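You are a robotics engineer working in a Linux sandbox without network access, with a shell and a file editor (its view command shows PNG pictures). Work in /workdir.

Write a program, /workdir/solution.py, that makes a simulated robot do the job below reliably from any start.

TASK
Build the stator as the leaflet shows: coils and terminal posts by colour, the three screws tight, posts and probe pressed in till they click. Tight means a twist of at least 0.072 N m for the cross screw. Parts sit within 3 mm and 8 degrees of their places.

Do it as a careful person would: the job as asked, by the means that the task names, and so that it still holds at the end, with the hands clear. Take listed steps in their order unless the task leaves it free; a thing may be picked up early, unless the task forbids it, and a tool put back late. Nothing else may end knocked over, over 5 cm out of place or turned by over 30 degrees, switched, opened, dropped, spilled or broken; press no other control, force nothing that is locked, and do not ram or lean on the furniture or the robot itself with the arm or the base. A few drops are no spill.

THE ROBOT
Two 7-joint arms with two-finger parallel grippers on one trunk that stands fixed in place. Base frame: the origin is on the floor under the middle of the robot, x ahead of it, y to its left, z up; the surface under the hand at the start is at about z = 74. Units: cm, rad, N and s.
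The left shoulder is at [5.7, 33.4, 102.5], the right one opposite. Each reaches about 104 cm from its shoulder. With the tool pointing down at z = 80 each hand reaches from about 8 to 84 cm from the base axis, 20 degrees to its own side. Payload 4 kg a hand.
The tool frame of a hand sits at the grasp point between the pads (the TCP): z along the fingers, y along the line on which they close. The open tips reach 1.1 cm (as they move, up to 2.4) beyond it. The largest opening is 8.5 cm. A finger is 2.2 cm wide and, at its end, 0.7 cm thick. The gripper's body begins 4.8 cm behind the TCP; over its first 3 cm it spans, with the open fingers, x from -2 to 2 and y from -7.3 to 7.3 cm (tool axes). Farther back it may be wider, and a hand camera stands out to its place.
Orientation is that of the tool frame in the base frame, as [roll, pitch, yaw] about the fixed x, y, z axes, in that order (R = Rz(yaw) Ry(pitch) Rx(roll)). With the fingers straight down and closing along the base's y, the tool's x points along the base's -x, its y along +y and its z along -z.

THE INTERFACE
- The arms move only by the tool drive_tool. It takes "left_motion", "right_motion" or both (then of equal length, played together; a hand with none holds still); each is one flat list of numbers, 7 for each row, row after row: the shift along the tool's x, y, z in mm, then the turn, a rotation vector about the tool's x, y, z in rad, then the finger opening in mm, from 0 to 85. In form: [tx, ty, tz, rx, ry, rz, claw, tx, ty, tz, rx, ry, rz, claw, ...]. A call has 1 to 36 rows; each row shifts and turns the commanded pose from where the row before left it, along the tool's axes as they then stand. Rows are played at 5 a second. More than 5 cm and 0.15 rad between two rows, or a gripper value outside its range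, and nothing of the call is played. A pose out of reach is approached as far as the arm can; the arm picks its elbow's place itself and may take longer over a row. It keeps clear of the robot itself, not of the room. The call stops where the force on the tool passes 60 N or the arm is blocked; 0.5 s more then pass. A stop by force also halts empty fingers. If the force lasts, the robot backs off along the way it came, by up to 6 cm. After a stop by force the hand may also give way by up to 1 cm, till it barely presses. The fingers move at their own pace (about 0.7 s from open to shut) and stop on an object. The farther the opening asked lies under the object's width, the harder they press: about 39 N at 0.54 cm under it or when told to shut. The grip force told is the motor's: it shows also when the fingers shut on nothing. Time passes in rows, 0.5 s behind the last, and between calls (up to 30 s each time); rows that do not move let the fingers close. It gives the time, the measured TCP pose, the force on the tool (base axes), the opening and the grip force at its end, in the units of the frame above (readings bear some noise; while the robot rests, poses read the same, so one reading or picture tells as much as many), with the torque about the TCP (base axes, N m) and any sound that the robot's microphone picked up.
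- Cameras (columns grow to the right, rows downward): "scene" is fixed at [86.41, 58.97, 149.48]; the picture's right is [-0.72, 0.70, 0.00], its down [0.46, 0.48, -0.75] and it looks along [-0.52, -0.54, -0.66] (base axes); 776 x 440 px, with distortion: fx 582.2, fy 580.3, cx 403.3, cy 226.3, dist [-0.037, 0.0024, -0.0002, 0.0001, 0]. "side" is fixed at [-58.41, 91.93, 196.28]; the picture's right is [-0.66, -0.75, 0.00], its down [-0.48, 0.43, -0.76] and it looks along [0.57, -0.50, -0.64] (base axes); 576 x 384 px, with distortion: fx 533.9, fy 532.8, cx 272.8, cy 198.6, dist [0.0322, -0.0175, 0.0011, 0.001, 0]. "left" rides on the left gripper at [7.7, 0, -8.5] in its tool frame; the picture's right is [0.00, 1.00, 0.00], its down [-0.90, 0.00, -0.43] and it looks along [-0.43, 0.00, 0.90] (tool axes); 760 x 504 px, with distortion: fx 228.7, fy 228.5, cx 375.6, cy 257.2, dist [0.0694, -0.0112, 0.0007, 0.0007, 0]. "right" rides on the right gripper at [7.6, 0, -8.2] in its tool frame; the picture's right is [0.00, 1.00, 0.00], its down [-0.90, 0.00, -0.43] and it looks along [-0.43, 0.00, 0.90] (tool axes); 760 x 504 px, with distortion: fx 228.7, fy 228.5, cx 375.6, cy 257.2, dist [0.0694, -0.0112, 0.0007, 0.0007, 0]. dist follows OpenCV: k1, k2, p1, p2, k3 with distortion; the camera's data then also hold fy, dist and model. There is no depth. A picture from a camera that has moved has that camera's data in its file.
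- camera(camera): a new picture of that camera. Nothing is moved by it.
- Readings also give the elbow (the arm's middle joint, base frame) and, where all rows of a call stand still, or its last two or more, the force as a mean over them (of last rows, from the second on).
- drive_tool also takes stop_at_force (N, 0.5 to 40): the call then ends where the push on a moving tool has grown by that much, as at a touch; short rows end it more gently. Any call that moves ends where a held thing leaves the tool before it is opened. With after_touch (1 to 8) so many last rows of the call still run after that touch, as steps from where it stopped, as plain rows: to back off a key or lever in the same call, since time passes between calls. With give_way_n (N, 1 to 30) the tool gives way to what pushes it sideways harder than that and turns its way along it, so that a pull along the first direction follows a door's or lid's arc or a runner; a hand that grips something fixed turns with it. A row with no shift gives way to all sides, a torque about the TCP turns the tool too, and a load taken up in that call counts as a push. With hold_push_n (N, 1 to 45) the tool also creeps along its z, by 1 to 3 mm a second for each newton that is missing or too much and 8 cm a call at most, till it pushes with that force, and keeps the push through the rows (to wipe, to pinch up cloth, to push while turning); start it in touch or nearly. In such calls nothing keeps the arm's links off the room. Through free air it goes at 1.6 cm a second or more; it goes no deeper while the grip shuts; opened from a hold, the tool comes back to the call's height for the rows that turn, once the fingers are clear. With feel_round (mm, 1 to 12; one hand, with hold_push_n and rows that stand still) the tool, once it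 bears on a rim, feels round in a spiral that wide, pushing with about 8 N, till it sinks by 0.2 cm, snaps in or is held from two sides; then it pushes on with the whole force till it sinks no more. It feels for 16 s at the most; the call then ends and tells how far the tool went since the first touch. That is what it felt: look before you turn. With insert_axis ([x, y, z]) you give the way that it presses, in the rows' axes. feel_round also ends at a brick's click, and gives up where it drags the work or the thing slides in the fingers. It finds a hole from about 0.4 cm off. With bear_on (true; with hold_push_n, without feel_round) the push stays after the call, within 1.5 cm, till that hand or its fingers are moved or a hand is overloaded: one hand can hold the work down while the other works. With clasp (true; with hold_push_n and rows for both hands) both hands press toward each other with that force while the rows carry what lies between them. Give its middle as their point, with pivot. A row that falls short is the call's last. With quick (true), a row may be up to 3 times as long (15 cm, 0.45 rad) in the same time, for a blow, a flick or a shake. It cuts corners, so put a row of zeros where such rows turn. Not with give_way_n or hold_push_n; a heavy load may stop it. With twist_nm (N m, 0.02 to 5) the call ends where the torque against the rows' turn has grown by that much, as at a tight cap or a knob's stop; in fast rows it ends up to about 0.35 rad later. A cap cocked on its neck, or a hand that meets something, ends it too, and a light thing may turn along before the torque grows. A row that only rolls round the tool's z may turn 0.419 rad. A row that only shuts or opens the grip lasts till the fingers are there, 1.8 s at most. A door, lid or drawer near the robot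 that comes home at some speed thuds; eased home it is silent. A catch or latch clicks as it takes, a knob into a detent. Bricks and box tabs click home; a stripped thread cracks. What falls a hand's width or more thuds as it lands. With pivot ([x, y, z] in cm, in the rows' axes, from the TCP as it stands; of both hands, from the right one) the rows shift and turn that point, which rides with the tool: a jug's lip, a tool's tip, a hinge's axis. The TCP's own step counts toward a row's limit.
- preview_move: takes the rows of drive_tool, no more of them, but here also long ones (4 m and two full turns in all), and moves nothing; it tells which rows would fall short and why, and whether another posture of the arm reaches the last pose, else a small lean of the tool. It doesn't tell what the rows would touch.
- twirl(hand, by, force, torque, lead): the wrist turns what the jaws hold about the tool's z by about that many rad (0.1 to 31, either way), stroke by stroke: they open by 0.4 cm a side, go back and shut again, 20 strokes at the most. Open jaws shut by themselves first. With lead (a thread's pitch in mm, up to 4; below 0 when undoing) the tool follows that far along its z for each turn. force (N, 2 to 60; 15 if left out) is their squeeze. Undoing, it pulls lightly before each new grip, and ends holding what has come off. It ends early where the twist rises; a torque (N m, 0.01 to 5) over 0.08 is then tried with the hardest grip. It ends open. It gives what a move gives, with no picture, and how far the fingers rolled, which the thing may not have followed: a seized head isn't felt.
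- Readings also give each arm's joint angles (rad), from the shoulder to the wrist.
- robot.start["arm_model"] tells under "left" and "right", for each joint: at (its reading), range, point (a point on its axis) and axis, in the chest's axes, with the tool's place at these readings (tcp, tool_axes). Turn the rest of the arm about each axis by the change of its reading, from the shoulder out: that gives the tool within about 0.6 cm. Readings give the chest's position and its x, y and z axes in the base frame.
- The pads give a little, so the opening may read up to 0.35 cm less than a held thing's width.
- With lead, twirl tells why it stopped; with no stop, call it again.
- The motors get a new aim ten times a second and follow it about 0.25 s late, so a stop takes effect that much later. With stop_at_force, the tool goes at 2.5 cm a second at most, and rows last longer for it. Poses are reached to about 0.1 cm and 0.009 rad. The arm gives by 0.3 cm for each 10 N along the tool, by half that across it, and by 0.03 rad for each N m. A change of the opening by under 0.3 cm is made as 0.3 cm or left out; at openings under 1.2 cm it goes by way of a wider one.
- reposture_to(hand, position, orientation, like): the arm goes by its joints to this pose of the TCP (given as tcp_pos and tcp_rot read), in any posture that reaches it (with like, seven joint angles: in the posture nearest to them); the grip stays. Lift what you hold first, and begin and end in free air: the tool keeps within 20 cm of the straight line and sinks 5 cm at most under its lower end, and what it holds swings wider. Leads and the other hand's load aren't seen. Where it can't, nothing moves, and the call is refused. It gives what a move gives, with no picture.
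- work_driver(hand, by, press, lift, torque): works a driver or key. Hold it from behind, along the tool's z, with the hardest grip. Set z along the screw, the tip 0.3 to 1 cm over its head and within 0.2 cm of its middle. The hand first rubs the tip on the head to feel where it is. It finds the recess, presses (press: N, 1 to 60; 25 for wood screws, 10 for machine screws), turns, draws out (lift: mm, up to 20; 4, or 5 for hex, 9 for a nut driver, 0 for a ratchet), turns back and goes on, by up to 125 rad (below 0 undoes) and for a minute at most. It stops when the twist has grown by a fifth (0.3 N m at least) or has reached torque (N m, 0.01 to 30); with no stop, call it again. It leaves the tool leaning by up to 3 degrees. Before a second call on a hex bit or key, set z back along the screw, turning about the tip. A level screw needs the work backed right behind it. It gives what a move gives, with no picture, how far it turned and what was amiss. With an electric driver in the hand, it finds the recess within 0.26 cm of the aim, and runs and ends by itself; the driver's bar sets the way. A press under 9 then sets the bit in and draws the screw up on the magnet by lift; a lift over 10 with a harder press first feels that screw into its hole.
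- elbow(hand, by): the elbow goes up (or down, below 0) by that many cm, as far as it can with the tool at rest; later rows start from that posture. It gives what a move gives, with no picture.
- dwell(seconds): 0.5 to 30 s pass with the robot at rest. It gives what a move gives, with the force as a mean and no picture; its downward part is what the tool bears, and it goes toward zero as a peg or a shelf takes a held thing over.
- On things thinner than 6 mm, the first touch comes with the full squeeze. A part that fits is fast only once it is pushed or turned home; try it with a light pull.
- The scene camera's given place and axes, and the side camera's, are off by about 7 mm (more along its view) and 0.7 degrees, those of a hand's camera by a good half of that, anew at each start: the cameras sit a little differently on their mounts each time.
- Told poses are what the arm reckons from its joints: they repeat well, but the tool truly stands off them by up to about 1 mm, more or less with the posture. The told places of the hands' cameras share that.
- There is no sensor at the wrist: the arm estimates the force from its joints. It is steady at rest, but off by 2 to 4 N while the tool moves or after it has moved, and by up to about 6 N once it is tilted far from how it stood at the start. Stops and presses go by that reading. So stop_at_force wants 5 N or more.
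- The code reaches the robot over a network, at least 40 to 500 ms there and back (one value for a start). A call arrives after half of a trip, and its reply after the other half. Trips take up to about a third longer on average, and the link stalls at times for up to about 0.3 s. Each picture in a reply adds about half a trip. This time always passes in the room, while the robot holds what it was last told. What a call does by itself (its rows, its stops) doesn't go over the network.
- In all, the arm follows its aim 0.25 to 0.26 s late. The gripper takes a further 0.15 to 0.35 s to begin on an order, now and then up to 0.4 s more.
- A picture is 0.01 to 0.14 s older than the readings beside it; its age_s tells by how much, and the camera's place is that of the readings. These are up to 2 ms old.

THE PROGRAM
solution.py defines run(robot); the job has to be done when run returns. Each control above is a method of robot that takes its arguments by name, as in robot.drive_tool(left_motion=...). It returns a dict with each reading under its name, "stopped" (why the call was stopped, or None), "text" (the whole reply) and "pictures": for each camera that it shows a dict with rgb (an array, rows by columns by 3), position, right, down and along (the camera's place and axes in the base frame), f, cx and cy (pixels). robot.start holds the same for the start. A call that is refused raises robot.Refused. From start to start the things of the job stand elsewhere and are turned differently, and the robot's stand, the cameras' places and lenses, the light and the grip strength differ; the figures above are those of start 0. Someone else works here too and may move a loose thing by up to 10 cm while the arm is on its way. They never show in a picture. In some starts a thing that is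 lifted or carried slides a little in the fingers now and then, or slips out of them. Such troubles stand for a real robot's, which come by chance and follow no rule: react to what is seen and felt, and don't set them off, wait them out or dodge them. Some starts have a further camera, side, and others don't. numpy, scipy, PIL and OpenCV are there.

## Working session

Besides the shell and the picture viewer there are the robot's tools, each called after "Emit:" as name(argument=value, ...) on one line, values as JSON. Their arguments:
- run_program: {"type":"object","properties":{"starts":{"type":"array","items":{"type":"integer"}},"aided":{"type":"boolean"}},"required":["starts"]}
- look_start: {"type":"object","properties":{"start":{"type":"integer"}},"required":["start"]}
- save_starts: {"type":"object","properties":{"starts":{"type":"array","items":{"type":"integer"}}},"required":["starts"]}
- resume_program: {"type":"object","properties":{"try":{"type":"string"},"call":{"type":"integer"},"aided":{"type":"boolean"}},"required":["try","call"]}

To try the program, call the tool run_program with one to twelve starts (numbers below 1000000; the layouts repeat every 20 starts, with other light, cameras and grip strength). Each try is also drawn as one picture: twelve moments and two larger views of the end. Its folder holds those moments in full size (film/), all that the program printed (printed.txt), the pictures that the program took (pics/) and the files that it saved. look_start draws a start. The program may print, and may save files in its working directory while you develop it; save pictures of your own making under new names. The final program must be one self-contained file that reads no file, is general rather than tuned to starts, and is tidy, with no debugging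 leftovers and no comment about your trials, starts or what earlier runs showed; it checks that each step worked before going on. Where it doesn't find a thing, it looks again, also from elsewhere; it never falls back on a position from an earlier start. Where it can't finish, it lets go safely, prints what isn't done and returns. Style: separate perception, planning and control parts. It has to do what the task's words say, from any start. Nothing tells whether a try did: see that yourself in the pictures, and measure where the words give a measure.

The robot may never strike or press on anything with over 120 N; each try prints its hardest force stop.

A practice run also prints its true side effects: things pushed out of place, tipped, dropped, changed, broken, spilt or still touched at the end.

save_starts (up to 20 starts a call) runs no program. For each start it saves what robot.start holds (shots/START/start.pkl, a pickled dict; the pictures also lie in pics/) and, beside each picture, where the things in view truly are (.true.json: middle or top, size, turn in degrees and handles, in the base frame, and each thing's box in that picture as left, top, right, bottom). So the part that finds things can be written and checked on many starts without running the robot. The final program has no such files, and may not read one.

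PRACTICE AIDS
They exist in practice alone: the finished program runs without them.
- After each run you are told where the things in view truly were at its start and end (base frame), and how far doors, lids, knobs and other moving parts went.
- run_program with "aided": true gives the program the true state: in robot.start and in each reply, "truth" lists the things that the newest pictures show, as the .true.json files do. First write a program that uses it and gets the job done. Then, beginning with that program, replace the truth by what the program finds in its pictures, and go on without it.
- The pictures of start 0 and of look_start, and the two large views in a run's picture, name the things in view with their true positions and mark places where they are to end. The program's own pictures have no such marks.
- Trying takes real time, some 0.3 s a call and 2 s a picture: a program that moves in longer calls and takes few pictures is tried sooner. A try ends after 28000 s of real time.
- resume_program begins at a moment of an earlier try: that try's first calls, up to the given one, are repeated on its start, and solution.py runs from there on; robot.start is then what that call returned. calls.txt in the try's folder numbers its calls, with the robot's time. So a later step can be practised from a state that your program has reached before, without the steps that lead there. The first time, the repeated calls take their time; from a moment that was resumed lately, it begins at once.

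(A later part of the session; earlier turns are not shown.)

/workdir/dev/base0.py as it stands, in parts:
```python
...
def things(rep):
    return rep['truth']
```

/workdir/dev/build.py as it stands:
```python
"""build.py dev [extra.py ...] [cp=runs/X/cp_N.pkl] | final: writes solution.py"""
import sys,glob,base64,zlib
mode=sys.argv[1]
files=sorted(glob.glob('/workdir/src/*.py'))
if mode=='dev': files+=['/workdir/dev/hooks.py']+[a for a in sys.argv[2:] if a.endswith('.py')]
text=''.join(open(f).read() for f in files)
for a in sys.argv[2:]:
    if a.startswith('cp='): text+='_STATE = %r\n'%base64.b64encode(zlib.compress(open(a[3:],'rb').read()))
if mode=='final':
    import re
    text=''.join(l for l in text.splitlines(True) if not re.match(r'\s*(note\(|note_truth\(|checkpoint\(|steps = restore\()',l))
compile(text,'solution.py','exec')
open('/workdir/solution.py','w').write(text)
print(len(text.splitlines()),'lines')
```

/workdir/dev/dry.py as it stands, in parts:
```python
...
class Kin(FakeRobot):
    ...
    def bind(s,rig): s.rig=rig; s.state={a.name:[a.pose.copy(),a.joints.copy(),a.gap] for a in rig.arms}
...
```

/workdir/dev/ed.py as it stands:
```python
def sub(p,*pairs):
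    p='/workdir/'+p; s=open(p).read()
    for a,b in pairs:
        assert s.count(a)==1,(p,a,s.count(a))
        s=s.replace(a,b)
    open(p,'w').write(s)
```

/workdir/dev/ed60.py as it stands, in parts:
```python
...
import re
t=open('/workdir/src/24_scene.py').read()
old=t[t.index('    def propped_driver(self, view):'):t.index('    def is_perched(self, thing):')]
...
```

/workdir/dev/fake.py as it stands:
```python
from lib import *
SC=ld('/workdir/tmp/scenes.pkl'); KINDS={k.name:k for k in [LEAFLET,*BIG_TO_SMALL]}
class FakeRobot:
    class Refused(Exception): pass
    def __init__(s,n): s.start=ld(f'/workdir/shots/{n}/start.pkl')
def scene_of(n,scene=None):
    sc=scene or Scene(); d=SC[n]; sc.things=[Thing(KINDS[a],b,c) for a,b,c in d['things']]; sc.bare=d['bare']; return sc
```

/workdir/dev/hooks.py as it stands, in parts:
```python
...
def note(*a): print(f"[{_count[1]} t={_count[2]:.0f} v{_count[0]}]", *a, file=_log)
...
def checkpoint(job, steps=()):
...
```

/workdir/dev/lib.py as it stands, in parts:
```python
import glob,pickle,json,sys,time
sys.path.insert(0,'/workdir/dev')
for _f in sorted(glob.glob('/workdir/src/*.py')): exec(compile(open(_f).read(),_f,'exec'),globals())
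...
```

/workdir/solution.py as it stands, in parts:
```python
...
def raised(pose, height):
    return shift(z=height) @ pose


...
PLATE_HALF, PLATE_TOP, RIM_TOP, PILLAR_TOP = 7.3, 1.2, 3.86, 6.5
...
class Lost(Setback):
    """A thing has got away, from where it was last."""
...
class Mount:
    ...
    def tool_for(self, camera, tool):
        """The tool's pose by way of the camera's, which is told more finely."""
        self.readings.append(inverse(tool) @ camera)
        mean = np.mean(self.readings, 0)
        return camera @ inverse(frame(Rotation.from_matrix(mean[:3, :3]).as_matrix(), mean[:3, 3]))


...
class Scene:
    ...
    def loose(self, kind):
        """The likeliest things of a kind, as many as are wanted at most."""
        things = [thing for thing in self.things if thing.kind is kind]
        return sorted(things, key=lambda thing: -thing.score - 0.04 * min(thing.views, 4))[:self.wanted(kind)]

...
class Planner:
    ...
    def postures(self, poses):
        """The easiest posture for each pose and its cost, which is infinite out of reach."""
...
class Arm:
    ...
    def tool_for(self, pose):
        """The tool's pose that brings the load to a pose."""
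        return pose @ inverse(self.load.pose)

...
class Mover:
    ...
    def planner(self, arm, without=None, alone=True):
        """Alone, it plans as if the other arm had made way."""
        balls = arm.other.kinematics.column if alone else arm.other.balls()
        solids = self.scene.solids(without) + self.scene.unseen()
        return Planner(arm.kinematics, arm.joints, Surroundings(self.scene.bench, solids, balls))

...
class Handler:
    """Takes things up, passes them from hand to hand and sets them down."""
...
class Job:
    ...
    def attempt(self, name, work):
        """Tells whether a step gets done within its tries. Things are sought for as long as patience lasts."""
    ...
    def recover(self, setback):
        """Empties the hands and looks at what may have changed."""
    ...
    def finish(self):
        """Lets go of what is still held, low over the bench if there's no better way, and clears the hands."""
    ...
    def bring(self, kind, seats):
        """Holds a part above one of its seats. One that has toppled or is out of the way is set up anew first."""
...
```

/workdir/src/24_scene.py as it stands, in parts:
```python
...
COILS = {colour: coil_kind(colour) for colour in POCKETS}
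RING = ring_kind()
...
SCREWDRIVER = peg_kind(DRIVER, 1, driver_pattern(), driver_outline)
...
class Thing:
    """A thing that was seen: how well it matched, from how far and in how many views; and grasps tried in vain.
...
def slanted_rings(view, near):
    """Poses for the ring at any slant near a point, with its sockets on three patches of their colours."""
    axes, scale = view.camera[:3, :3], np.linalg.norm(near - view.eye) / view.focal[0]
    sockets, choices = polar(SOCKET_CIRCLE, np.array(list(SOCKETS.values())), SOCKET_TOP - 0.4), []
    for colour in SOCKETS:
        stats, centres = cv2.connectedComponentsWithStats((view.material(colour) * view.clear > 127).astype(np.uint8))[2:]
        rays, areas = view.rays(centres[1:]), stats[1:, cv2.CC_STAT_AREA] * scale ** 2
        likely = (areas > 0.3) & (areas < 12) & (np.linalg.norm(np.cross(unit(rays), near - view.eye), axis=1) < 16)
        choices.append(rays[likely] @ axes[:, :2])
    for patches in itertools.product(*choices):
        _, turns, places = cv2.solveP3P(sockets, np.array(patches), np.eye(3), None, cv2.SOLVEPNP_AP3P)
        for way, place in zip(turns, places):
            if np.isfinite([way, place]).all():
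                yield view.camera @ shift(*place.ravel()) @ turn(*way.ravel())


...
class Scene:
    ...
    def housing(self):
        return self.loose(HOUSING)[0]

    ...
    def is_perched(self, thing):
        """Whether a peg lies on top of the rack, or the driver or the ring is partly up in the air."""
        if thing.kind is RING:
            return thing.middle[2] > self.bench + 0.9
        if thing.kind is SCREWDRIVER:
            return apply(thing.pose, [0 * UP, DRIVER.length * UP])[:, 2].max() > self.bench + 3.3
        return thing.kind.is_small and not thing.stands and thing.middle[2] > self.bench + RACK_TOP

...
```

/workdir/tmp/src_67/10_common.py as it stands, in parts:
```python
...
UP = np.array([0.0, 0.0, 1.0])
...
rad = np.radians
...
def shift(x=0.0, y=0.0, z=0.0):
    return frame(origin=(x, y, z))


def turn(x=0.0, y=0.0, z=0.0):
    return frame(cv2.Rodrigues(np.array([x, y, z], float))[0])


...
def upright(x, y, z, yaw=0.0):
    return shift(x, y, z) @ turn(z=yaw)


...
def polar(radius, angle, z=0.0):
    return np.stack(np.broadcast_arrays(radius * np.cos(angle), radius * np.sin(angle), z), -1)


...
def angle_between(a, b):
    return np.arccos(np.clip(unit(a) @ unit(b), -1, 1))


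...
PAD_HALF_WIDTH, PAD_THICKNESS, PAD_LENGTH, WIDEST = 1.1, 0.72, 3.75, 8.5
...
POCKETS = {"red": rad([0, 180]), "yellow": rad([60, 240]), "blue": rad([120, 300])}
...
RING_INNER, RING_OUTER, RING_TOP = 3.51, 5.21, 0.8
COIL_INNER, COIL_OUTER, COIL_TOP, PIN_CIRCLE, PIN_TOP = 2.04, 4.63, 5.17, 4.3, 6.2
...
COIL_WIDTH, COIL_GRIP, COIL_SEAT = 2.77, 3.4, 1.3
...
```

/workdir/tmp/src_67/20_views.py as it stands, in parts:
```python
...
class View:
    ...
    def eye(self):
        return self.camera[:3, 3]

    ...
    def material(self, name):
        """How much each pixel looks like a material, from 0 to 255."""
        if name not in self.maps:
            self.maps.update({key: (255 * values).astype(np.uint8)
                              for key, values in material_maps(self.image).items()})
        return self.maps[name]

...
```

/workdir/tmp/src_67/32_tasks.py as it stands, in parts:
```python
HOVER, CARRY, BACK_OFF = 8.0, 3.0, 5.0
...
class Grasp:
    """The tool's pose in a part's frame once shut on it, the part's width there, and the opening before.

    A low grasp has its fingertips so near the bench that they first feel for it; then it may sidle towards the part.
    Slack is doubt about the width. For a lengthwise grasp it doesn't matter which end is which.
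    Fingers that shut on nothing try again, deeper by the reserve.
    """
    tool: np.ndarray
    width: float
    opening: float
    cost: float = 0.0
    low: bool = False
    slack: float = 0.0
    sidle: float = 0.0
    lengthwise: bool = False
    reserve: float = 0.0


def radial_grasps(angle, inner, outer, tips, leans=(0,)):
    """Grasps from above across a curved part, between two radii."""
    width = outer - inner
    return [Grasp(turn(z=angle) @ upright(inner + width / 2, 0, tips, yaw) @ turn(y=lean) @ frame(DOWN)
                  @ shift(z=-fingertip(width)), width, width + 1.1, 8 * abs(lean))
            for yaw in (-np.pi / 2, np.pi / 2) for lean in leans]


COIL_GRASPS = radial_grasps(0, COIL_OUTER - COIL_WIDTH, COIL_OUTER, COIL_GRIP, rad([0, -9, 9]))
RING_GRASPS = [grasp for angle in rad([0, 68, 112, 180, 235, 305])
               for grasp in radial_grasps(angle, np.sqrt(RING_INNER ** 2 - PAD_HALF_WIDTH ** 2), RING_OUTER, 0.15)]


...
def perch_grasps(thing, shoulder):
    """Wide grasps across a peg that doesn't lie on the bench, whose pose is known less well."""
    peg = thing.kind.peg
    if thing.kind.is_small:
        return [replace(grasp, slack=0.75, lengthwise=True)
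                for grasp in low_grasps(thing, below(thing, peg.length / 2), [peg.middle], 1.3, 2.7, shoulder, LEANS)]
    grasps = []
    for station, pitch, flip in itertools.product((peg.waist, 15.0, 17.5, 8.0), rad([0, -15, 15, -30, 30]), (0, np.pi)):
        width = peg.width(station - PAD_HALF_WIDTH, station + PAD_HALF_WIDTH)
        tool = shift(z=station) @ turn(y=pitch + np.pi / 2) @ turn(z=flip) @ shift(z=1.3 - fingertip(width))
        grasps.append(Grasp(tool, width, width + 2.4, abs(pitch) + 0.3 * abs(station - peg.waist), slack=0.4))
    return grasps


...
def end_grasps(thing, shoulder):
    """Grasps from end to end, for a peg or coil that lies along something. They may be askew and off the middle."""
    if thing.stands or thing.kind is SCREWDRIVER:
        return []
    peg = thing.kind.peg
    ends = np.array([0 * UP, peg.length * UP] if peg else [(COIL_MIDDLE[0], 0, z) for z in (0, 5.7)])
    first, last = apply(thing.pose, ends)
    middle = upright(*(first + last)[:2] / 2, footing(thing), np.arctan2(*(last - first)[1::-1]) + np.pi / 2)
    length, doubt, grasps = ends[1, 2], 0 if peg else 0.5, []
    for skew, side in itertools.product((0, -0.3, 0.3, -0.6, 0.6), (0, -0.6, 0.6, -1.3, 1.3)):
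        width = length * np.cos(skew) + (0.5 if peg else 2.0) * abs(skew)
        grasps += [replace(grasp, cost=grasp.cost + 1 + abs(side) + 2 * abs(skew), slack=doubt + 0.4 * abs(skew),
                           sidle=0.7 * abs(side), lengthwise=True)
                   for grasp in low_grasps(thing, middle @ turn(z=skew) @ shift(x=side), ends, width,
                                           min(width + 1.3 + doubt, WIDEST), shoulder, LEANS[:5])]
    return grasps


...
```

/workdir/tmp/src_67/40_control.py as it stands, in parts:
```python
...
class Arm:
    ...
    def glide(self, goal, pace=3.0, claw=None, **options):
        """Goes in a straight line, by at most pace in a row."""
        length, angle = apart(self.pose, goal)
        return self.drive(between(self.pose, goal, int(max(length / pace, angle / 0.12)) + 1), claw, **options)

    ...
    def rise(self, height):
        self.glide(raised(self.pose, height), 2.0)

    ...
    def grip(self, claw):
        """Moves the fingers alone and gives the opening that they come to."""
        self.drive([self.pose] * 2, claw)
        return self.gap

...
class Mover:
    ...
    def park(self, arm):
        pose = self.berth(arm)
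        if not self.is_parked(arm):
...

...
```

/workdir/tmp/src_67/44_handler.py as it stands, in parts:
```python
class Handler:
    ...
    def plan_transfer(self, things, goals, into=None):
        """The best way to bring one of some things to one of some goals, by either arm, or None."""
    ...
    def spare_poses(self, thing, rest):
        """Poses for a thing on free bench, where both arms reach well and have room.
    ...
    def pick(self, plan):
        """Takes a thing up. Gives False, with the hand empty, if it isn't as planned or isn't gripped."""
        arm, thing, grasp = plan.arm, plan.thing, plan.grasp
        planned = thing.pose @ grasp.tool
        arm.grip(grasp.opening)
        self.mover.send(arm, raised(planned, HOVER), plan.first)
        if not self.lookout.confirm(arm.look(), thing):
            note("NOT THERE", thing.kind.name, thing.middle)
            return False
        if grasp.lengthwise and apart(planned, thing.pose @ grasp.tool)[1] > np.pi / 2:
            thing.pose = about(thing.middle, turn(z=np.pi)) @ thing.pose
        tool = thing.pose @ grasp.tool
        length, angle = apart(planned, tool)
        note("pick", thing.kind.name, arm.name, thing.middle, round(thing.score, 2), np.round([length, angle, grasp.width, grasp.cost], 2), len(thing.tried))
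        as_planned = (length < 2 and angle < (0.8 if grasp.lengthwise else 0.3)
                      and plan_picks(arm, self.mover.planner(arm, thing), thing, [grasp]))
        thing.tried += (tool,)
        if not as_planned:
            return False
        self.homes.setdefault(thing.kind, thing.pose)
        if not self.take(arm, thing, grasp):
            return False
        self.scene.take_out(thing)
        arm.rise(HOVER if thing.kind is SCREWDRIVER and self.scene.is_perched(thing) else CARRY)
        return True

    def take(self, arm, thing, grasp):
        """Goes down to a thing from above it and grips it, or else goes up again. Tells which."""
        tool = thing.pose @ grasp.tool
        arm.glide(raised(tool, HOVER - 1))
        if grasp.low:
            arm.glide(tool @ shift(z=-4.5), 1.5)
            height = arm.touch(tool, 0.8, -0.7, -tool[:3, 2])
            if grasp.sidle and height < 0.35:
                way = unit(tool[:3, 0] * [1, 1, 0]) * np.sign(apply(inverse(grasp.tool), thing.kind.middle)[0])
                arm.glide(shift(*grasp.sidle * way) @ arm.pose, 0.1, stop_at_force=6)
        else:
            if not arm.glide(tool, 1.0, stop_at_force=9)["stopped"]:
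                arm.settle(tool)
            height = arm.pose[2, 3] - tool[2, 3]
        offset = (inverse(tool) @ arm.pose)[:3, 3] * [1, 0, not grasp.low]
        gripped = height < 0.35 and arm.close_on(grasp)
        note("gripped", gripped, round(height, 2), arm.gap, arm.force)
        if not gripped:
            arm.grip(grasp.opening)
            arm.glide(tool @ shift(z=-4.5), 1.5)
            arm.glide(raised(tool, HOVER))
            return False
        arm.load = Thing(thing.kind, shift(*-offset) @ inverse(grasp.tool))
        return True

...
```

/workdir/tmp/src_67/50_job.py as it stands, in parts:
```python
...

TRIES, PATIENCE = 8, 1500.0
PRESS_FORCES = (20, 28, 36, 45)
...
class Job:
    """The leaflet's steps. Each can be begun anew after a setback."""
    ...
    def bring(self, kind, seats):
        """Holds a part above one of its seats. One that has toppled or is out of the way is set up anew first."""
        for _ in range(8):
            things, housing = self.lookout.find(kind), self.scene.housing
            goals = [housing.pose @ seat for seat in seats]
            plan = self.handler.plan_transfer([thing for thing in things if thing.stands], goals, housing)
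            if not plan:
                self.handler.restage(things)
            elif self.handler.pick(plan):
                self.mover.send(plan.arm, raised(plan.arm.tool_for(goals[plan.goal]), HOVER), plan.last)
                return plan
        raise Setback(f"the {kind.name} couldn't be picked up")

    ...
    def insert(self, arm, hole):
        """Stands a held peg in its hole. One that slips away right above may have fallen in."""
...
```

```bash
cd /workdir; cat > tmp/ed68.py <<'EOF'
import sys; sys.path.insert(0,'/workdir/dev')
from ed import sub
sub('/workdir/src/32_tasks.py',
 ('''    Fingers that shut on nothing try again, deeper by the reserve.
''','''    Fingers that shut on nothing try again, deeper by the reserve. One that is aslant is come to along the fingers.
'''),
 ('''    reserve: float = 0.0
''','''    reserve: float = 0.0
    aslant: bool = False
'''),
 ('''COIL_GRASPS = radial_grasps(0, COIL_OUTER - COIL_WIDTH, COIL_OUTER, COIL_GRIP, rad([0, -9, 9]))
RING_GRASPS = [grasp for angle in rad([0, 68, 112, 180, 235, 305])
               for grasp in radial_grasps(angle, np.sqrt(RING_INNER ** 2 - PAD_HALF_WIDTH ** 2), RING_OUTER, 0.15)]
''','''def ring_grasps(angles, leans=(0,)):
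    inner = np.sqrt(RING_INNER ** 2 - PAD_HALF_WIDTH ** 2)
    return [grasp for angle in angles for grasp in radial_grasps(angle, inner, RING_OUTER, 0.15, leans)]


COIL_GRASPS = radial_grasps(0, COIL_OUTER - COIL_WIDTH, COIL_OUTER, COIL_GRIP, rad([0, -9, 9]))
RING_GRASPS = ring_grasps(rad([0, 68, 112, 180, 235, 305]))
LEANING_RING_GRASPS = ring_grasps(rad([0, 65, 90, 115, 175, 195, 220, 240, 300, 320, 340]), rad([0, -18, 18, -35, 35]))
'''),
 ('''    """Wide grasps across a peg that doesn't lie on the bench, whose pose is known less well."""
    peg = thing.kind.peg
''','''    """Wide grasps across a peg or the ring that doesn't lie on the bench, whose pose is known less well."""
    peg = thing.kind.peg
    if thing.kind is RING:
        tilts = [angle_between((thing.pose @ grasp.tool)[:3, 2], -UP) for grasp in LEANING_RING_GRASPS]
        return [replace(grasp, opening=grasp.width + play, cost=0.1 * grasp.cost + 3 * tilt - play, slack=0.2,
                        aslant=True) for grasp, tilt in zip(LEANING_RING_GRASPS, tilts) for play in (1.0, 1.9)]
'''),
 ('''    if thing.stands or thing.kind is SCREWDRIVER:
        return []
''','''    if thing.stands or thing.kind in (SCREWDRIVER, RING):
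        return []
'''))
sub('/workdir/src/44_handler.py',
 ('''        arm.rise(HOVER if thing.kind is SCREWDRIVER and self.scene.is_perched(thing) else CARRY)
''','''        arm.rise(HOVER if self.scene.is_perched(thing) and not thing.kind.is_small else CARRY)
'''),
 ('''        if grasp.low:
            arm.glide(tool @ shift(z=-4.5), 1.5)
            height''','''        if grasp.low or grasp.aslant:
            arm.glide(tool @ shift(z=-4.5), 1.5)
        if grasp.low:
            height'''))
sub('/workdir/src/50_job.py',
 ('TRIES, PATIENCE = 8, 1500.0','TRIES, PATIENCE = 12, 1500.0'),
 ('''            plan = self.handler.plan_transfer([thing for thing in things if thing.stands], goals, housing)
''','''            ready = [thing for thing in things if thing.stands and not self.scene.is_perched(thing)]
            plan = self.handler.plan_transfer(ready, goals, housing)
'''))
sub('/workdir/src/24_scene.py',
 ('''        stats, centres = cv2.connectedComponentsWithStats((view.material(colour) * view.clear > 127).astype(np.uint8))[2:]
''','''        mask = (view.material(colour) * view.clear > 127).astype(np.uint8)
        stats, centres = cv2.connectedComponentsWithStats(mask)[2:]
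'''))
EOF
python tmp/ed68.py; sed -n 108,135p src/24_scene.py; cat dev/t110.py; cat dev/lib.py | head -60; cat dev/dry.py | head -40
```

```text
    def middle(self):
        return apply(self.pose, self.kind.middle)

    @property
    def solids(self):
        return placed(self.pose, self.kind.solids)

    @property
    def stands(self):
        return self.pose[2, 2] > 0.8 and self.kind is not SCREWDRIVER

    @property
    def has_like_ends(self):
        return self.kind in TERMINALS.values() and not self.stands

    @property
    def defies_grip(self):
        return self.pose[2, 2] < -0.8 or len(self.tried) > 3


def settled(views, kind, pose):
    """Fits a thing that rests on the bench to views. Thin shafts, like ends and arcs need several beginnings."""
    pivot = shift(*apply(pose, kind.middle))
    poses, spreads = [pose], [0.4, 0.4, 0.04, 0, 0, 0.12]
    if kind is SCREWDRIVER:
        poses = [about(apply(pose, 14 * UP), turn(z=yaw)) @ pose @ shift(z=slide)
                 for yaw in rad([-4, -2, 0, 2, 4]) for slide in (-0.7, 0, 0.6)]
    elif kind is LEAFLET:
"""How many moves does restage need to stand random toppled coils up?"""
from dry import *
from multiprocessing import Pool
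def one(n):
    rng=np.random.default_rng(n); out=[]
    r=Kin(n); job=Job(r); r.bind(job.rig); scene_of(n,job.scene); sc=job.scene; h=job.handler
    for a in job.rig.arms: a.grip(2.0); job.mover.park(a)
    kind=COILS['red']; first=sc.loose(kind)[0]; sc.things.remove(first)
    for k in range(8):
        spots=sc.free_spots(3.2); mid=(first.middle+sc.housing.middle)/2
        spots=spots[distance(spots,mid)<30]; spot=spots[rng.integers(len(spots))]
        g=rng.choice([0,1,2,3],p=[.15,.35,.15,.35])
        t=Thing(kind,upright(*spot,rng.uniform(0,6.3))@restings(kind,False)[1+g]); sc.things.append(t)
        res=''
        for m in range(4):
            for i,rest in enumerate(restings(kind,False)):
                goals=h.spare_poses(t,rest); plan=h.plan_transfer([t],goals)
                if plan: break
            if not plan: res+='-'; break
            t.pose=goals[plan.goal]; res+='S' if i==0 else 'e' if plan.grasp.lengthwise else 'm'
            if i==0: break
        out.append(res); sc.things.remove(t)
        if '-' in res: print(n,spot,g,res,flush=True)
    return out
if __name__=='__main__':
    print(Counter(sum(Pool(2).map(one,range(20)),[])))
import glob,pickle,json,sys,time
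sys.path.insert(0,'/workdir/dev')
for _f in sorted(glob.glob('/workdir/src/*.py')): exec(compile(open(_f).read(),_f,'exec'),globals())
from PIL import Image
from mont import mont
np.set_printoptions(precision=3,suppress=True,linewidth=170)
def ld(f): return pickle.load(open(f,'rb'))
def start_view(s,n):
    st=ld(f'/workdir/shots/{s}/start.pkl')
    tool=frame(Rotation.from_euler('xyz',st[n+'_tcp_rot']).as_matrix(),st[n+'_tcp_pos'])
    return View(st['pictures'][n],tool,st[n+'_finger_gap'],Mount())
def start_truth(s):
    seen={}
    for f in sorted(glob.glob(f'/workdir/shots/{s}/pics/*.true.json')):
        for t in json.load(open(f))['things']: seen[(t['name'],tuple(t['centre']))]=t
    return list(seen.values())
def old_view(f,mount):
    d=ld(f); return View(d['pic'],frame(d['R'],d['p']),d['gap'],mount)
def overlay(view,points,size=500,pad=10,window=None,colours=None,r=1.2):
    """points: list of arrays of world points"""
    uvs=[view.project(p) for p in points]
    if window is None:
        al=np.concatenate(uvs); lo=al.min(0)-pad;hi=al.max(0)+pad
    else: lo,hi=np.array(window[:2],float),np.array(window[2:],float)
    s=size/max(hi-lo); wh=np.ceil((hi-lo)*s).astype(int) if window is not None else (size,size)
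    if window is None: lo=(lo+hi)/2-size/s/2
    im=cv2.warpAffine(np.clip(view.image,0,255).astype(np.uint8),np.array([[s,0,-lo[0]*s],[0,s,-lo[1]*s]]),tuple(map(int,wh)),flags=cv2.INTER_CUBIC)
    cols=colours or [(255,0,255),(0,255,255),(255,128,0),(0,0,0),(255,255,255),(255,0,0),(0,0,255)]
    for k,uv in enumerate(uvs):
        for p in (uv-lo)*s:
            if np.abs(p).max()<5000: cv2.circle(im,(int(p[0]*16),int(p[1]*16)),int(r*16),cols[k%len(cols)],-1,cv2.LINE_AA,4)
    return Image.fromarray(im)
def outline_points(view,outline,pose):
    e=outline(apply(inverse(pose),view.eye));p=apply(pose,e.points);return p[view.sees(p)]
def pattern_points(pattern,pose): return [apply(pose,p) for _,p in pattern.marks]
def run_dir(n): return sorted(glob.glob(f'/workdir/runs/{n:03d}_*'))[0] if isinstance(n,int) else n
def saved_view(run,k,error=None):
    d=ld(f'{run_dir(run)}/v{k:03d}.pkl');pic=dict(d['pic']);pic['rgb']=cv2.imdecode(pic['rgb'],1)
    m=Mount();m.gains=d.get('gains',m.gains);m.error=d['error'] if error is None else np.array(error,float)
    v=View(pic,*d["hands"][0],m).behind(placed(d["hands"][1][0],hand_solids(d["hands"][1][1])));v.hands=d["hands"];v.truth=d['truth'];v.arm=d['arm'];return v
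def crop(v,window=(230,120,530,380),size=450): return overlay(v,[],size,window=window)
SURVEYS={int(d.split('start')[1]):d for d in glob.glob('/workdir/runs/02[01]_start*')}
SURVEYS.update({7:'/workdir/runs/023_start7',14:'/workdir/runs/023_start14'})
def survey(s,calibrated=True):
    vs=[saved_view(SURVEYS[s],k) for k in range(1,9)]
    for g in (vs[:4],vs[4:]):
        m=Mount()
        for v in g: v.mount=m
        if calibrated:
            calibrate_colours(g);calibrate_by_pads(g[::2])
    return vs
def all_truth(vs):
    return list({(t['name'],tuple(t['centre'])):t for v in vs for t in v.truth}.values())
def scatter(groups,title,size=330,lim=(0,1,0,1)):
    im=np.full((size,size,3),255,np.uint8)
    for t in np.linspace(0,1,11):
        cv2.line(im,(int(t*(size-1)),0),(int(t*(size-1)),size),(225,225,225));cv2.line(im,(0,int(t*(size-1))),(size,int(t*(size-1))),(225,225,225))
    for pts,c in groups:
        for x,y in pts: cv2.circle(im,(int((x-lim[0])/(lim[1]-lim[0])*(size-1)),int((1-(y-lim[2])/(lim[3]-lim[2]))*(size-1))),2,c,-1)
    cv2.putText(im,title,(5,15),0,.5,(0,0,0));cv2.rectangle(im,(0,0),(size-1,size-1),(0,0,0));return Image.fromarray(im)
"""Kinematic dry run of the whole job on surveyed layouts (no pictures, no physics): dry.py layouts..."""
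from fake import *
import lib
LOG=[]
def _note(*a):
    if a[0] in ('pick','SETBACK','put down','aim','SETBACK in recovery'): LOG.append(a)
lib.note=_note; lib.note_truth=lambda *a:None
class Kin(FakeRobot):
    def __init__(s,n):
        super().__init__(n); s.t=0
    def bind(s,rig): s.rig=rig; s.state={a.name:[a.pose.copy(),a.joints.copy(),a.gap] for a in rig.arms}
    def reply(s,**k):
        r=dict(stopped=None,text='',**k)
        for n,(p,q,g) in s.state.items():
            with warnings.catch_warnings():
                warnings.simplefilter('ignore'); e=Rotation.from_matrix(p[:3,:3]).as_euler('xyz')
            r.update({n+'_tcp_pos':p[:3,3],n+'_tcp_rot':e,n+'_joint angles':q,n+'_ft_force':[0,0,0],n+'_finger_gap':g})
        return r
    def drive_tool(s,left_motion=None,right_motion=None,**o):
        n='left' if left_motion else 'right'; st=s.state[n]; arm=getattr(s.rig,n)
        for row in np.reshape(left_motion or right_motion,(-1,7)):
            assert np.linalg.norm(row[:3])<=50 and np.linalg.norm(row[3:6])<=.15
            st[0]=st[0]@shift(*row[:3]/10)@turn(*row[3:6]); q,ok=arm.kinematics.solve(st[0],st[1],8); st[1]=q[0]; s.t+=.2
            if not ok[0]: LOG.append(('SHORT',n,st[0][:3,3].round()))
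        if not arm.load: st[2]=row[6]/10
        s.t+=.7
        if 'give_way_n' in o: s.rig.clicks+=1
        return s.reply()
    def reposture_to(s,hand,position,orientation,like):
        st=s.state[hand]; s.t+=1.1+2.8*np.abs(st[1]-like).max(); st[0]=frame(Rotation.from_euler('xyz',orientation).as_matrix(),position); st[1]=np.array(like); return s.reply()
    def work_driver(s,**k): s.t+=80; r=s.reply(turned=20); r['stopped']='twist'; return r
def close_on(self,g): w=g.width; self.claw=max(w-.8,0); self.gap=self.rig.robot.state[self.name][2]=w; return True
def touch(self,tool,first,last,up=None): self.glide(tool,1.0); self.rig.robot.t+=4; return 0.0
Arm.close_on=close_on; Arm.touch=touch
Arm.force=0
class V:
    def behind(s,x): return s
Arm.look=lambda s:V()
Lookout.confirm=lambda s,v,t:True; Lookout.check_load=lambda s,a,v:None; lib.Job.lower_peg=staticmethod(lambda a,t,d:(a.glide(t),True)[1]); Lookout.check_housing=lambda s,a,v:None; Lookout.check_seat=lambda s,*a:None; Lookout.review_housing=lambda s:None
def follow(s,t): s.scene.things.append(Thing(t.kind,upright(*t.middle[:2],74,1.0)@t.kind.rest))Traceback (most recent call last):
  File "/workdir/tmp/ed68.py", line 3, in <module>
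    sub('/workdir/src/32_tasks.py',
    ~~~^^^^^^^^^^^^^^^^^^^^^^^^^^^^
     ('''    Fingers that shut on nothing try again, deeper by the reserve.
     ^^^^^^^^^^^^^^^^^^^^^^^^^^^^^^^^^^^^^^^^^^^^^^^^^^^^^^^^^^^^^^^^^^^^^^
    ...<30 lines>...
            return []
            ^^^^^^^^^
    '''))
    ^^^^^
  File "/workdir/dev/ed.py", line 2, in sub
    p='/workdir/'+p; s=open(p).read()
                       ~~~~^^^
FileNotFoundError: [Errno 2] No such file or directory: '/workdir//workdir/src/32_tasks.py'
```

```bash
cd /workdir; cmp solution.py tmp/final67.py && echo "solution.py = verified build"; diff -rq src tmp/src_67; cat dev/ed.py; sed -i "s#sub('/workdir/src#sub('src#" tmp/ed68.py; python tmp/ed68.py && diff -rq src tmp/src_67; awk 'length>120{print FILENAME": "FNR}' src/*.py
```

```text
solution.py = verified build
Files src/24_scene.py and tmp/src_67/24_scene.py differ
def sub(p,*pairs):
    p='/workdir/'+p; s=open(p).read()
    for a,b in pairs:
        assert s.count(a)==1,(p,a,s.count(a))
        s=s.replace(a,b)
    open(p,'w').write(s)
Files src/24_scene.py and tmp/src_67/24_scene.py differ
Files src/32_tasks.py and tmp/src_67/32_tasks.py differ
Files src/44_handler.py and tmp/src_67/44_handler.py differ
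Files src/50_job.py and tmp/src_67/50_job.py differ
src/42_lookout.py: 33
src/42_lookout.py: 124
src/42_lookout.py: 149
src/44_handler.py: 47
src/44_handler.py: 189
```

```bash
cd /workdir; cat > dev/t113.py <<'EOF'
"""Is there a plan for a ring that leans against the stator, on all sides?"""
from dry import *
from multiprocessing import Pool
def one(n):
    rng=np.random.default_rng(n); out=[]
    r=Kin(n); job=Job(r); r.bind(job.rig); scene_of(n,job.scene); sc=job.scene; h=job.handler
    for a in job.rig.arms: a.grip(2.0); job.mover.park(a)
    for c,k in COILS.items():
        sc.things=[t for t in sc.things if t.kind is not k]
        sc.fitted+=[Thing(k,upright(0,0,COIL_SEAT,a)) for a in POCKETS[c]]
    sc.things=[t for t in sc.things if t.kind is not RING]
    for k in range(4):
        side=rng.uniform(0,6.3); tilt=rad(rng.uniform(35,65))
        c=polar(5.0+RING_OUTER*np.cos(tilt)*.75,side,RING_OUTER*np.sin(tilt)+.3)
        pose=shift(*sc.housing.middle+c)@turn(z=side)@turn(y=tilt)@turn(z=rng.uniform(0,6.3))
        t=Thing(RING,pose); sc.things.append(t); t0=time.time()
        goals=h.spare_poses(t,np.eye(4)); plan=h.plan_transfer([t],goals)
        if plan:
            tool=pose@plan.grasp.tool
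            print(n,round(np.degrees(side)),round(np.degrees(tilt)),plan.arm.name,'hand tilt',round(np.degrees(angle_between(tool[:3,2],-UP))),'z',round(tool[2,3]-74,1),'open',round(plan.grasp.opening,1),'cost',round(plan.cost,1),f'{time.time()-t0:.1f}s',flush=True)
        else: print(n,round(np.degrees(side)),round(np.degrees(tilt)),'NONE',flush=True)
        sc.things.remove(t)
if __name__=='__main__':
    Pool(2).map(one,range(0,20,3))
EOF
cd dev; time python t113.py
```

```text
0 230 43 left hand tilt 12 z 7.1 open 3.8 cost -0.0 3.4s
3 31 42 left hand tilt 7 z 6.4 open 3.8 cost -0.3 3.6s
0 6 59 left hand tilt 25 z 6.7 open 3.8 cost 0.9 2.7s
3 210 38 left hand tilt 3 z 6.0 open 3.8 cost -0.4 3.0s
0 219 57 left hand tilt 23 z 7.5 open 3.8 cost 0.6 3.1s
3 173 40 left hand tilt 6 z 6.4 open 3.8 cost -0.4 3.7s
0 338 59 right hand tilt 24 z 7.2 open 3.8 cost 1.1 2.8s
3 41 47 left hand tilt 12 z 6.3 open 3.8 cost -0.0 3.6s
6 194 45 left hand tilt 11 z 6.7 open 3.8 cost -0.2 4.4s
9 314 44 right hand tilt 10 z 6.8 open 3.8 cost -0.2 3.2s
9 281 56 right hand tilt 22 z 6.7 open 3.8 cost 0.5 3.3s
6 135 65 left hand tilt 34 z 5.5 open 3.8 cost 1.2 4.0s
9 311 63 right hand tilt 28 z 7.8 open 3.8 cost 0.8 3.1s
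6 243 45 right hand tilt 12 z 6.0 open 3.8 cost 0.1 4.1s
6 44 37 left hand tilt 16 z 4.7 open 3.8 cost 0.3 1.8s
9 158 50 right hand tilt 15 z 6.6 open 3.8 cost 0.2 3.8s
12 91 63 left hand tilt 29 z 7.6 open 3.8 cost 0.9 3.4s
15 250 59 right hand tilt 25 z 6.8 open 3.8 cost 0.9 4.2s
12 65 45 left hand tilt 11 z 6.2 open 3.8 cost -0.1 3.9s
15 16 52 left hand tilt 17 z 6.7 open 3.8 cost 0.4 3.0s
12 242 38 left hand tilt 5 z 6.4 open 3.8 cost -0.3 4.7s
15 259 45 left hand tilt 12 z 6.0 open 3.8 cost 0.6 4.5s
15 352 58 right hand tilt 26 z 6.1 open 3.8 cost 0.8 2.8s
12 310 35 left hand tilt 5 z 6.3 open 3.8 cost -0.3 4.1s
18 144 57 right hand tilt 22 z 6.6 open 3.8 cost 0.6 3.6s
18 30 64 left hand tilt 35 z 5.3 open 3.8 cost 1.3 1.8s
18 233 52 left hand tilt 23 z 8.0 open 3.8 cost 0.6 3.7s
18 44 44 left hand tilt 11 z 6.0 open 3.8 cost -0.1 3.4s
real	0m57.189s
user	1m34.516s
sys	0m0.573s
```

```bash
cd /workdir; cat > dev/exp/e27.py <<'EOF'

_take = Handler.take
def _take_noted(self, arm, thing, grasp):
    if thing.kind is RING:
        ts = [t for t in self.rig.last.get("truth") or [] if "ring" in t["name"]]
        tool = thing.pose @ grasp.tool
        note("   TAKE ring at", thing.middle, "z", thing.pose[:3, 2], "perched", self.scene.is_perched(thing), "| tool at", tool[:3, 3], "z", tool[:3, 2], "open", round(grasp.opening, 1), [(t["centre"], t["tilt"]) for t in ts])
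    return _take(self, arm, thing, grasp)
Handler.take = _take_noted

def run(robot):
    job = Job(robot); sc, h, lk, mv = job.scene, job.handler, job.lookout, job.mover
    steps = job.steps()
    for _ in range(4):
        job.attempt(*steps.pop(0)); checkpoint(job, steps)
    rng = np.random.default_rng(int(abs(robot.start["pictures"]["left"]["f"] * 1000)))
    seat = shift(z=PILLAR_TOP)
    for trial in range(1):
        for _ in range(4):
            try:
                plan = job.bring(RING, [seat]); arm = plan.arm
                break
            except Setback as e:
                job.recover(e)
        for _ in range(30):
            goal = shift(*polar(rng.uniform(2.5, 8.5), rng.uniform(0, 6.3), rng.uniform(2.5, 5))) @ arm.tool_for(sc.housing.pose @ seat)
            if np.isfinite(mv.planner(arm).postures([goal])[1][0]): break
        arm.glide(raised(goal, arm.pose[2, 3] - goal[2, 3])); arm.glide(goal)
        thing = arm.held; arm.load = None
        arm.grip(arm.gap + 2.5); arm.rise(8)
        note("TEST DROP ring", thing.middle - sc.housing.middle)
        checkpoint(job, steps)
        job.recover(Lost(thing))
        note("TEST after recover", [(t.middle, t.pose[:3, 2], t.score) for t in sc.loose(RING)], [(t["centre"], t["tilt"]) for t in job.rig.last.get("truth") or [] if "ring" in t["name"]])
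        job.rig.clock0 = job.rig.clock
        ok = job.attempt("ring", job.fit_ring)
        note("TEST RESULT", ok, round(job.rig.clock - job.rig.clock0))
        print("ring fitted:", ok)
    job.finish()
EOF
python dev/build.py dev dev/exp/e27.py; sed -i 's/TRIES, PATIENCE = 12, 1500.0/TRIES, PATIENCE = 12, 500.0/' solution.py
```

```text
3372 lines
```

Emit:
run_program(starts=[212,213,214,215,216,217], aided=true)

```text
start 212: the program ran to its end; ended at 519 s after 250 calls; force stops 0; side effects: none; picture: runs/068_start212/film.png
truly, at the start (base frame, cm): stator housing middle [50.3, 2.5, 77.3], turned -11.0 degrees; red stator coil middle [46.3, 15.2, 77.1], turned -17.0 degrees; yellow stator coil middle [49.3, 33.0, 77.1], turned 30.0 degrees; blue stator coil middle [49.7, 22.3, 77.1], turned -177.0 degrees; red stator coil middle [68.6, 33.9, 77.1], turned 44.0 degrees; yellow stator coil middle [61.1, 22.1, 77.1], turned -142.0 degrees; blue stator coil middle [40.1, 23.3, 77.1], turned -113.0 degrees; connection ring middle [45.1, -22.1, 74.9], turned 173.0 degrees; cross screw middle [57.6, -9.2, 74.3], turned -86.0 degrees; cross screw middle [57.0, -14.5, 74.3], turned -77.0 degrees; cross screw middle [57.5, -23.4, 74.3], turned -128.0 degrees; red terminal post middle [63.0, -26.6, 76.1], turned -90.0 degrees; yellow terminal post middle [52.1, -44.4, 74.7], turned -154.0 degrees; blue terminal post middle [77.8, -25.0, 74.7], turned 25.0 degrees; temperature probe middle [69.1, -37.6, 74.7], turned 33.0 degrees; cross screwdriver middle [44.9, -35.3, 75.5], turned -4.0 degrees
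truly, at the end (base frame, cm): stator housing middle [50.3, 2.5, 77.3], turned -11.0 degrees; red stator coil middle [53.5, 2.0, 78.4], turned -10.0 degrees; yellow stator coil middle [52.4, 5.0, 78.4], turned 50.0 degrees; blue stator coil middle [49.2, 5.6, 78.4], turned 108.0 degrees; red stator coil middle [47.0, 3.1, 78.4], turned 169.0 degrees; yellow stator coil middle [48.2, 0.1, 78.4], turned -133.0 degrees; blue stator coil middle [51.3, -0.5, 78.4], turned -72.0 degrees; connection ring middle [50.1, 1.7, 81.5], turned -11.0 degrees; cross screw middle [57.6, -9.2, 74.3], turned -86.0 degrees; cross screw middle [57.0, -14.5, 74.3], turned -77.0 degrees; cross screw middle [57.5, -23.4, 74.3], turned -128.0 degrees; red terminal post middle [63.0, -26.6, 76.1], turned -90.0 degrees; yellow terminal post middle [52.1, -44.4, 74.7], turned -154.0 degrees; blue terminal post middle [77.8, -25.0, 74.7], turned 25.0 degrees; temperature probe middle [69.1, -37.6, 74.7], turned 33.0 degrees; cross screwdriver middle [44.9, -35.3, 75.5], turned -4.0 degrees
ring fitted: True

start 213: the program ran to its end; ended at 511 s after 234 calls; force stops 0; side effects: none; picture: runs/068_start213/film.png
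truly, at the start (base frame, cm): stator housing middle [29.3, 4.2, 77.3], turned 169.0 degrees; red stator coil middle [42.0, 12.6, 77.1], turned 154.0 degrees; yellow stator coil middle [44.8, 34.7, 77.1], turned -61.0 degrees; blue stator coil middle [33.0, 47.3, 77.1], turned -59.0 degrees; red stator coil middle [45.6, 44.2, 77.1], turned -19.0 degrees; yellow stator coil middle [41.9, 28.0, 77.1], turned -162.0 degrees; blue stator coil middle [23.8, 34.1, 77.1], turned -128.0 degrees; connection ring middle [28.5, -15.8, 74.9], turned 25.0 degrees; cross screw middle [39.4, -8.3, 74.3], turned 93.0 degrees; cross screw middle [48.0, -15.8, 75.4], turned -90.0 degrees; cross screw middle [40.9, -25.9, 74.3], turned 14.0 degrees; red terminal post middle [42.0, -22.1, 74.7], turned -2.0 degrees; yellow terminal post middle [62.6, -25.3, 74.7], turned -72.0 degrees; blue terminal post middle [56.8, -20.9, 74.7], turned -48.0 degrees; temperature probe middle [46.0, -40.8, 74.7], turned 68.0 degrees; leaflet middle [63.4, 6.9, 87.3], turned -85.0 degrees
truly, at the end (base frame, cm): stator housing middle [29.3, 4.2, 77.3], turned 169.0 degrees; red stator coil middle [26.2, 4.8, 78.4], turned 169.0 degrees; yellow stator coil middle [31.5, 6.7, 78.4], turned 49.0 degrees; blue stator coil middle [30.5, 1.2, 78.4], turned -71.0 degrees; red stator coil middle [32.6, 3.6, 78.4], turned -12.0 degrees; yellow stator coil middle [27.3, 1.7, 78.4], turned -131.0 degrees; blue stator coil middle [28.3, 7.3, 78.4], turned 109.0 degrees; connection ring middle [29.5, 5.0, 81.5], turned 169.0 degrees; cross screw middle [39.4, -8.3, 74.3], turned 93.0 degrees; cross screw middle [48.0, -15.8, 75.4], turned -90.0 degrees; cross screw middle [40.9, -25.9, 74.3], turned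 14.0 degrees; red terminal post middle [42.0, -22.1, 74.7], turned -2.0 degrees; yellow terminal post middle [62.6, -25.3, 74.7], turned -72.0 degrees; blue terminal post middle [56.8, -20.9, 74.7], turned -48.0 degrees; temperature probe middle [46.0, -40.8, 74.7], turned 68.0 degrees; cross screwdriver middle [30.7, -35.1, 75.5], turned 0.0 degrees
ring fitted: True

start 214: the program ran to its end; ended at 565 s after 223 calls; force stops 0; side effects: none; picture: runs/068_start214/film.png
truly, at the start (base frame, cm): stator housing middle [35.4, -6.1, 77.3], turned 130.0 degrees; red stator coil middle [29.6, 13.4, 77.1], turned 106.0 degrees; yellow stator coil middle [46.0, 10.5, 77.1], turned 180.0 degrees; blue stator coil middle [40.7, 23.2, 77.1], turned -158.0 degrees; red stator coil middle [48.7, 26.7, 77.1], turned 177.0 degrees; yellow stator coil middle [37.3, 9.0, 77.1], turned 89.0 degrees; blue stator coil middle [34.2, 20.8, 77.1], turned -54.0 degrees; connection ring middle [29.8, -28.0, 74.9], turned -42.0 degrees; cross screw middle [50.9, -6.5, 74.4], turned 14.0 degrees; cross screw middle [55.8, -6.7, 74.3], turned 124.0 degrees; cross screw middle [41.7, -32.0, 74.3], turned -98.0 degrees; red terminal post middle [61.4, -22.3, 74.7], turned 168.0 degrees; yellow terminal post middle [54.0, -37.8, 74.7], turned -179.0 degrees; blue terminal post middle [68.1, -20.0, 74.7], turned -13.0 degrees; temperature probe middle [62.6, -44.1, 74.7], turned -72.0 degrees; leaflet middle [71.5, 5.2, 87.3], turned -89.0 degrees
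truly, at the end (base frame, cm): stator housing middle [35.4, -6.1, 77.3], turned 130.0 degrees; red stator coil middle [37.5, -8.6, 78.4], turned -51.0 degrees; yellow stator coil middle [32.2, -6.7, 78.4], turned -170.0 degrees; blue stator coil middle [36.5, -3.1, 78.4], turned 70.0 degrees; red stator coil middle [33.3, -3.7, 78.4], turned 129.0 degrees; yellow stator coil middle [38.6, -5.6, 78.4], turned 10.0 degrees; blue stator coil middle [34.3, -9.2, 78.4], turned -111.0 degrees; connection ring middle [36.0, -5.6, 81.5], turned 130.0 degrees; cross screw middle [50.9, -6.5, 74.4], turned 14.0 degrees; cross screw middle [55.8, -6.7, 74.3], turned 124.0 degrees; cross screw middle [41.7, -32.0, 74.3], turned -98.0 degrees; red terminal post middle [61.4, -22.3, 74.7], turned 168.0 degrees; yellow terminal post middle [54.0, -37.8, 74.7], turned -179.0 degrees; blue terminal post middle [68.1, -20.0, 74.7], turned -13.0 degrees; temperature probe middle [62.6, -44.1, 74.7], turned -72.0 degrees; cross screwdriver middle [31.3, -44.9, 75.5], turned 3.0 degrees
ring fitted: True

start 215: the program ran to its end; ended at 510 s after 220 calls; force stops 0; side effects: none; picture: runs/068_start215/film.png
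truly, at the start (base frame, cm): stator housing middle [48.2, 1.8, 77.3], turned -113.0 degrees; red stator coil middle [36.7, 20.8, 77.1], turned 36.0 degrees; yellow stator coil middle [53.7, 18.1, 77.1], turned 35.0 degrees; blue stator coil middle [31.3, 50.2, 77.1], turned -22.0 degrees; red stator coil middle [32.7, 37.6, 77.1], turned 107.0 degrees; yellow stator coil middle [46.2, 23.6, 77.1], turned -160.0 degrees; blue stator coil middle [40.8, 31.2, 77.1], turned -90.0 degrees; connection ring middle [36.2, -21.0, 74.9], turned 172.0 degrees; cross screw middle [61.4, 2.0, 74.3], turned 21.0 degrees; cross screw middle [63.1, -12.9, 74.3], turned 3.0 degrees; cross screw middle [63.7, -4.8, 74.3], turned -17.0 degrees; red terminal post middle [62.6, -26.9, 74.7], turned -71.0 degrees; yellow terminal post middle [69.3, -23.0, 74.7], turned 4.0 degrees; blue terminal post middle [63.6, -21.2, 74.7], turned 22.0 degrees; temperature probe middle [51.4, -39.4, 74.7], turned 73.0 degrees; cross screwdriver middle [37.9, -34.7, 75.5], turned 6.0 degrees
truly, at the end (base frame, cm): stator housing middle [48.2, 1.7, 77.3], turned -113.0 degrees; red stator coil middle [49.5, 4.8, 78.4], turned 66.0 degrees; yellow stator coil middle [50.1, -0.8, 78.4], turned -54.0 degrees; blue stator coil middle [51.4, 2.0, 78.4], turned 7.0 degrees; red stator coil middle [46.9, -1.3, 78.4], turned -112.0 degrees; yellow stator coil middle [46.3, 4.4, 78.4], turned 128.0 degrees; blue stator coil middle [44.9, 1.3, 78.4], turned -173.0 degrees; connection ring middle [47.4, 2.1, 81.5], turned -113.0 degrees; cross screw middle [61.4, 2.0, 74.3], turned 21.0 degrees; cross screw middle [63.1, -12.9, 74.3], turned 3.0 degrees; cross screw middle [63.7, -4.8, 74.3], turned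 -17.0 degrees; red terminal post middle [62.6, -26.9, 74.7], turned -71.0 degrees; yellow terminal post middle [69.3, -23.0, 74.7], turned 4.0 degrees; blue terminal post middle [63.6, -21.2, 74.7], turned 22.0 degrees; temperature probe middle [51.4, -39.4, 74.7], turned 73.0 degrees; cross screwdriver middle [37.9, -34.7, 75.5], turned 6.0 degrees
ring fitted: True

start 216: the program ran to its end; ended at 690 s after 294 calls; force stops 0; side effects: none; picture: runs/068_start216/film.png
truly, at the start (base frame, cm): stator housing middle [67.6, -3.0, 77.3], turned -69.0 degrees; red stator coil middle [48.9, 2.6, 77.1], turned 75.0 degrees; yellow stator coil middle [50.0, 26.3, 77.1], turned -164.0 degrees; blue stator coil middle [58.9, 36.0, 77.1], turned 87.0 degrees; red stator coil middle [69.3, 32.6, 77.1], turned -166.0 degrees; yellow stator coil middle [58.5, 13.7, 77.1], turned 46.0 degrees; blue stator coil middle [43.4, 27.4, 77.1], turned -158.0 degrees; connection ring middle [47.7, -20.2, 74.9], turned 168.0 degrees; cross screw middle [53.8, -3.2, 74.3], turned -140.0 degrees; cross screw middle [60.4, -18.1, 74.3], turned -122.0 degrees; cross screw middle [63.0, -25.0, 74.3], turned 115.0 degrees; red terminal post middle [62.0, -32.8, 74.7], turned -160.0 degrees; yellow terminal post middle [57.5, -31.9, 74.7], turned -80.0 degrees; blue terminal post middle [76.8, -29.2, 74.7], turned -160.0 degrees; temperature probe middle [57.7, -25.4, 74.7], turned -180.0 degrees; cross screwdriver middle [50.4, -41.0, 75.5], turned -14.0 degrees
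truly, at the end (base frame, cm): stator housing middle [67.6, -3.0, 77.3], turned -69.0 degrees; red stator coil middle [68.8, -6.1, 78.4], turned -68.0 degrees; yellow stator coil middle [70.9, -3.5, 78.4], turned -7.0 degrees; blue stator coil middle [69.6, -0.5, 78.4], turned 51.0 degrees; red stator coil middle [66.5, 0.0, 78.4], turned 111.0 degrees; yellow stator coil middle [64.4, -2.5, 78.4], turned 172.0 degrees; blue stator coil middle [65.7, -5.7, 78.4], turned -129.0 degrees; connection ring middle [66.8, -3.4, 81.5], turned -69.0 degrees; cross screw middle [53.8, -3.2, 74.3], turned -140.0 degrees; cross screw middle [60.4, -18.1, 74.3], turned -122.0 degrees; cross screw middle [63.0, -25.0, 74.3], turned 115.0 degrees; red terminal post middle [62.0, -32.8, 74.7], turned -160.0 degrees; yellow terminal post middle [57.5, -31.9, 74.7], turned -80.0 degrees; blue terminal post middle [76.8, -29.2, 74.7], turned -160.0 degrees; temperature probe middle [57.7, -25.4, 74.7], turned -180.0 degrees; cross screwdriver middle [50.4, -41.0, 75.5], turned -14.0 degrees
yellow coils: the yellow coil has got away
yellow coils: the yellow coil has got away
blue coils: the blue coil has got away
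ring fitted: True

start 217: the program ran to its end; ended at 585 s after 281 calls; force stops 0; side effects: none; picture: runs/068_start217/film.png
truly, at the start (base frame, cm): stator housing middle [56.9, 1.6, 77.3], turned -16.0 degrees; red stator coil middle [44.7, 14.9, 77.1], turned -134.0 degrees; yellow stator coil middle [56.1, 29.1, 77.1], turned 111.0 degrees; blue stator coil middle [38.9, 41.0, 77.1], turned 0.0 degrees; red stator coil middle [61.7, 41.9, 77.1], turned 63.0 degrees; yellow stator coil middle [41.4, 8.1, 77.1], turned 31.0 degrees; blue stator coil middle [45.0, 29.0, 77.1], turned -112.0 degrees; connection ring middle [43.4, -16.9, 74.9], turned 20.0 degrees; cross screw middle [72.8, -17.4, 74.3], turned -104.0 degrees; cross screw middle [71.0, -11.4, 74.3], turned 30.0 degrees; cross screw middle [67.8, -19.7, 74.4], turned 118.0 degrees; red terminal post middle [50.9, -35.3, 74.7], turned 171.0 degrees; yellow terminal post middle [45.3, -42.3, 74.7], turned -56.0 degrees; blue terminal post middle [63.0, -23.0, 76.1], turned -90.0 degrees; temperature probe middle [68.9, -36.6, 74.7], turned 141.0 degrees; cross screwdriver middle [50.4, -28.9, 75.5], turned 1.0 degrees
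truly, at the end (base frame, cm): stator housing middle [56.9, 1.6, 77.3], turned -16.0 degrees; red stator coil middle [53.7, 2.4, 78.4], turned 164.0 degrees; yellow stator coil middle [54.5, -0.7, 78.4], turned -136.0 degrees; blue stator coil middle [56.1, 4.8, 78.4], turned 104.0 degrees; red stator coil middle [59.9, 0.8, 78.4], turned -16.0 degrees; yellow stator coil middle [59.2, 3.9, 78.4], turned 46.0 degrees; blue stator coil middle [57.6, -1.6, 78.4], turned -76.0 degrees; connection ring middle [56.6, 0.8, 81.5], turned -16.0 degrees; cross screw middle [72.8, -17.4, 74.3], turned -104.0 degrees; cross screw middle [71.0, -11.4, 74.3], turned 30.0 degrees; cross screw middle [67.8, -19.7, 74.4], turned 118.0 degrees; red terminal post middle [50.9, -35.3, 74.7], turned 171.0 degrees; yellow terminal post middle [45.3, -42.3, 74.7], turned -56.0 degrees; blue terminal post middle [63.0, -23.0, 76.1], turned -90.0 degrees; temperature probe middle [68.9, -36.6, 74.7], turned 141.0 degrees; cross screwdriver middle [50.4, -28.9, 75.5], turned 1.0 degrees
red coils: the red coil has got away
yellow coils: the yellow coil has got away
ring fitted: True
```

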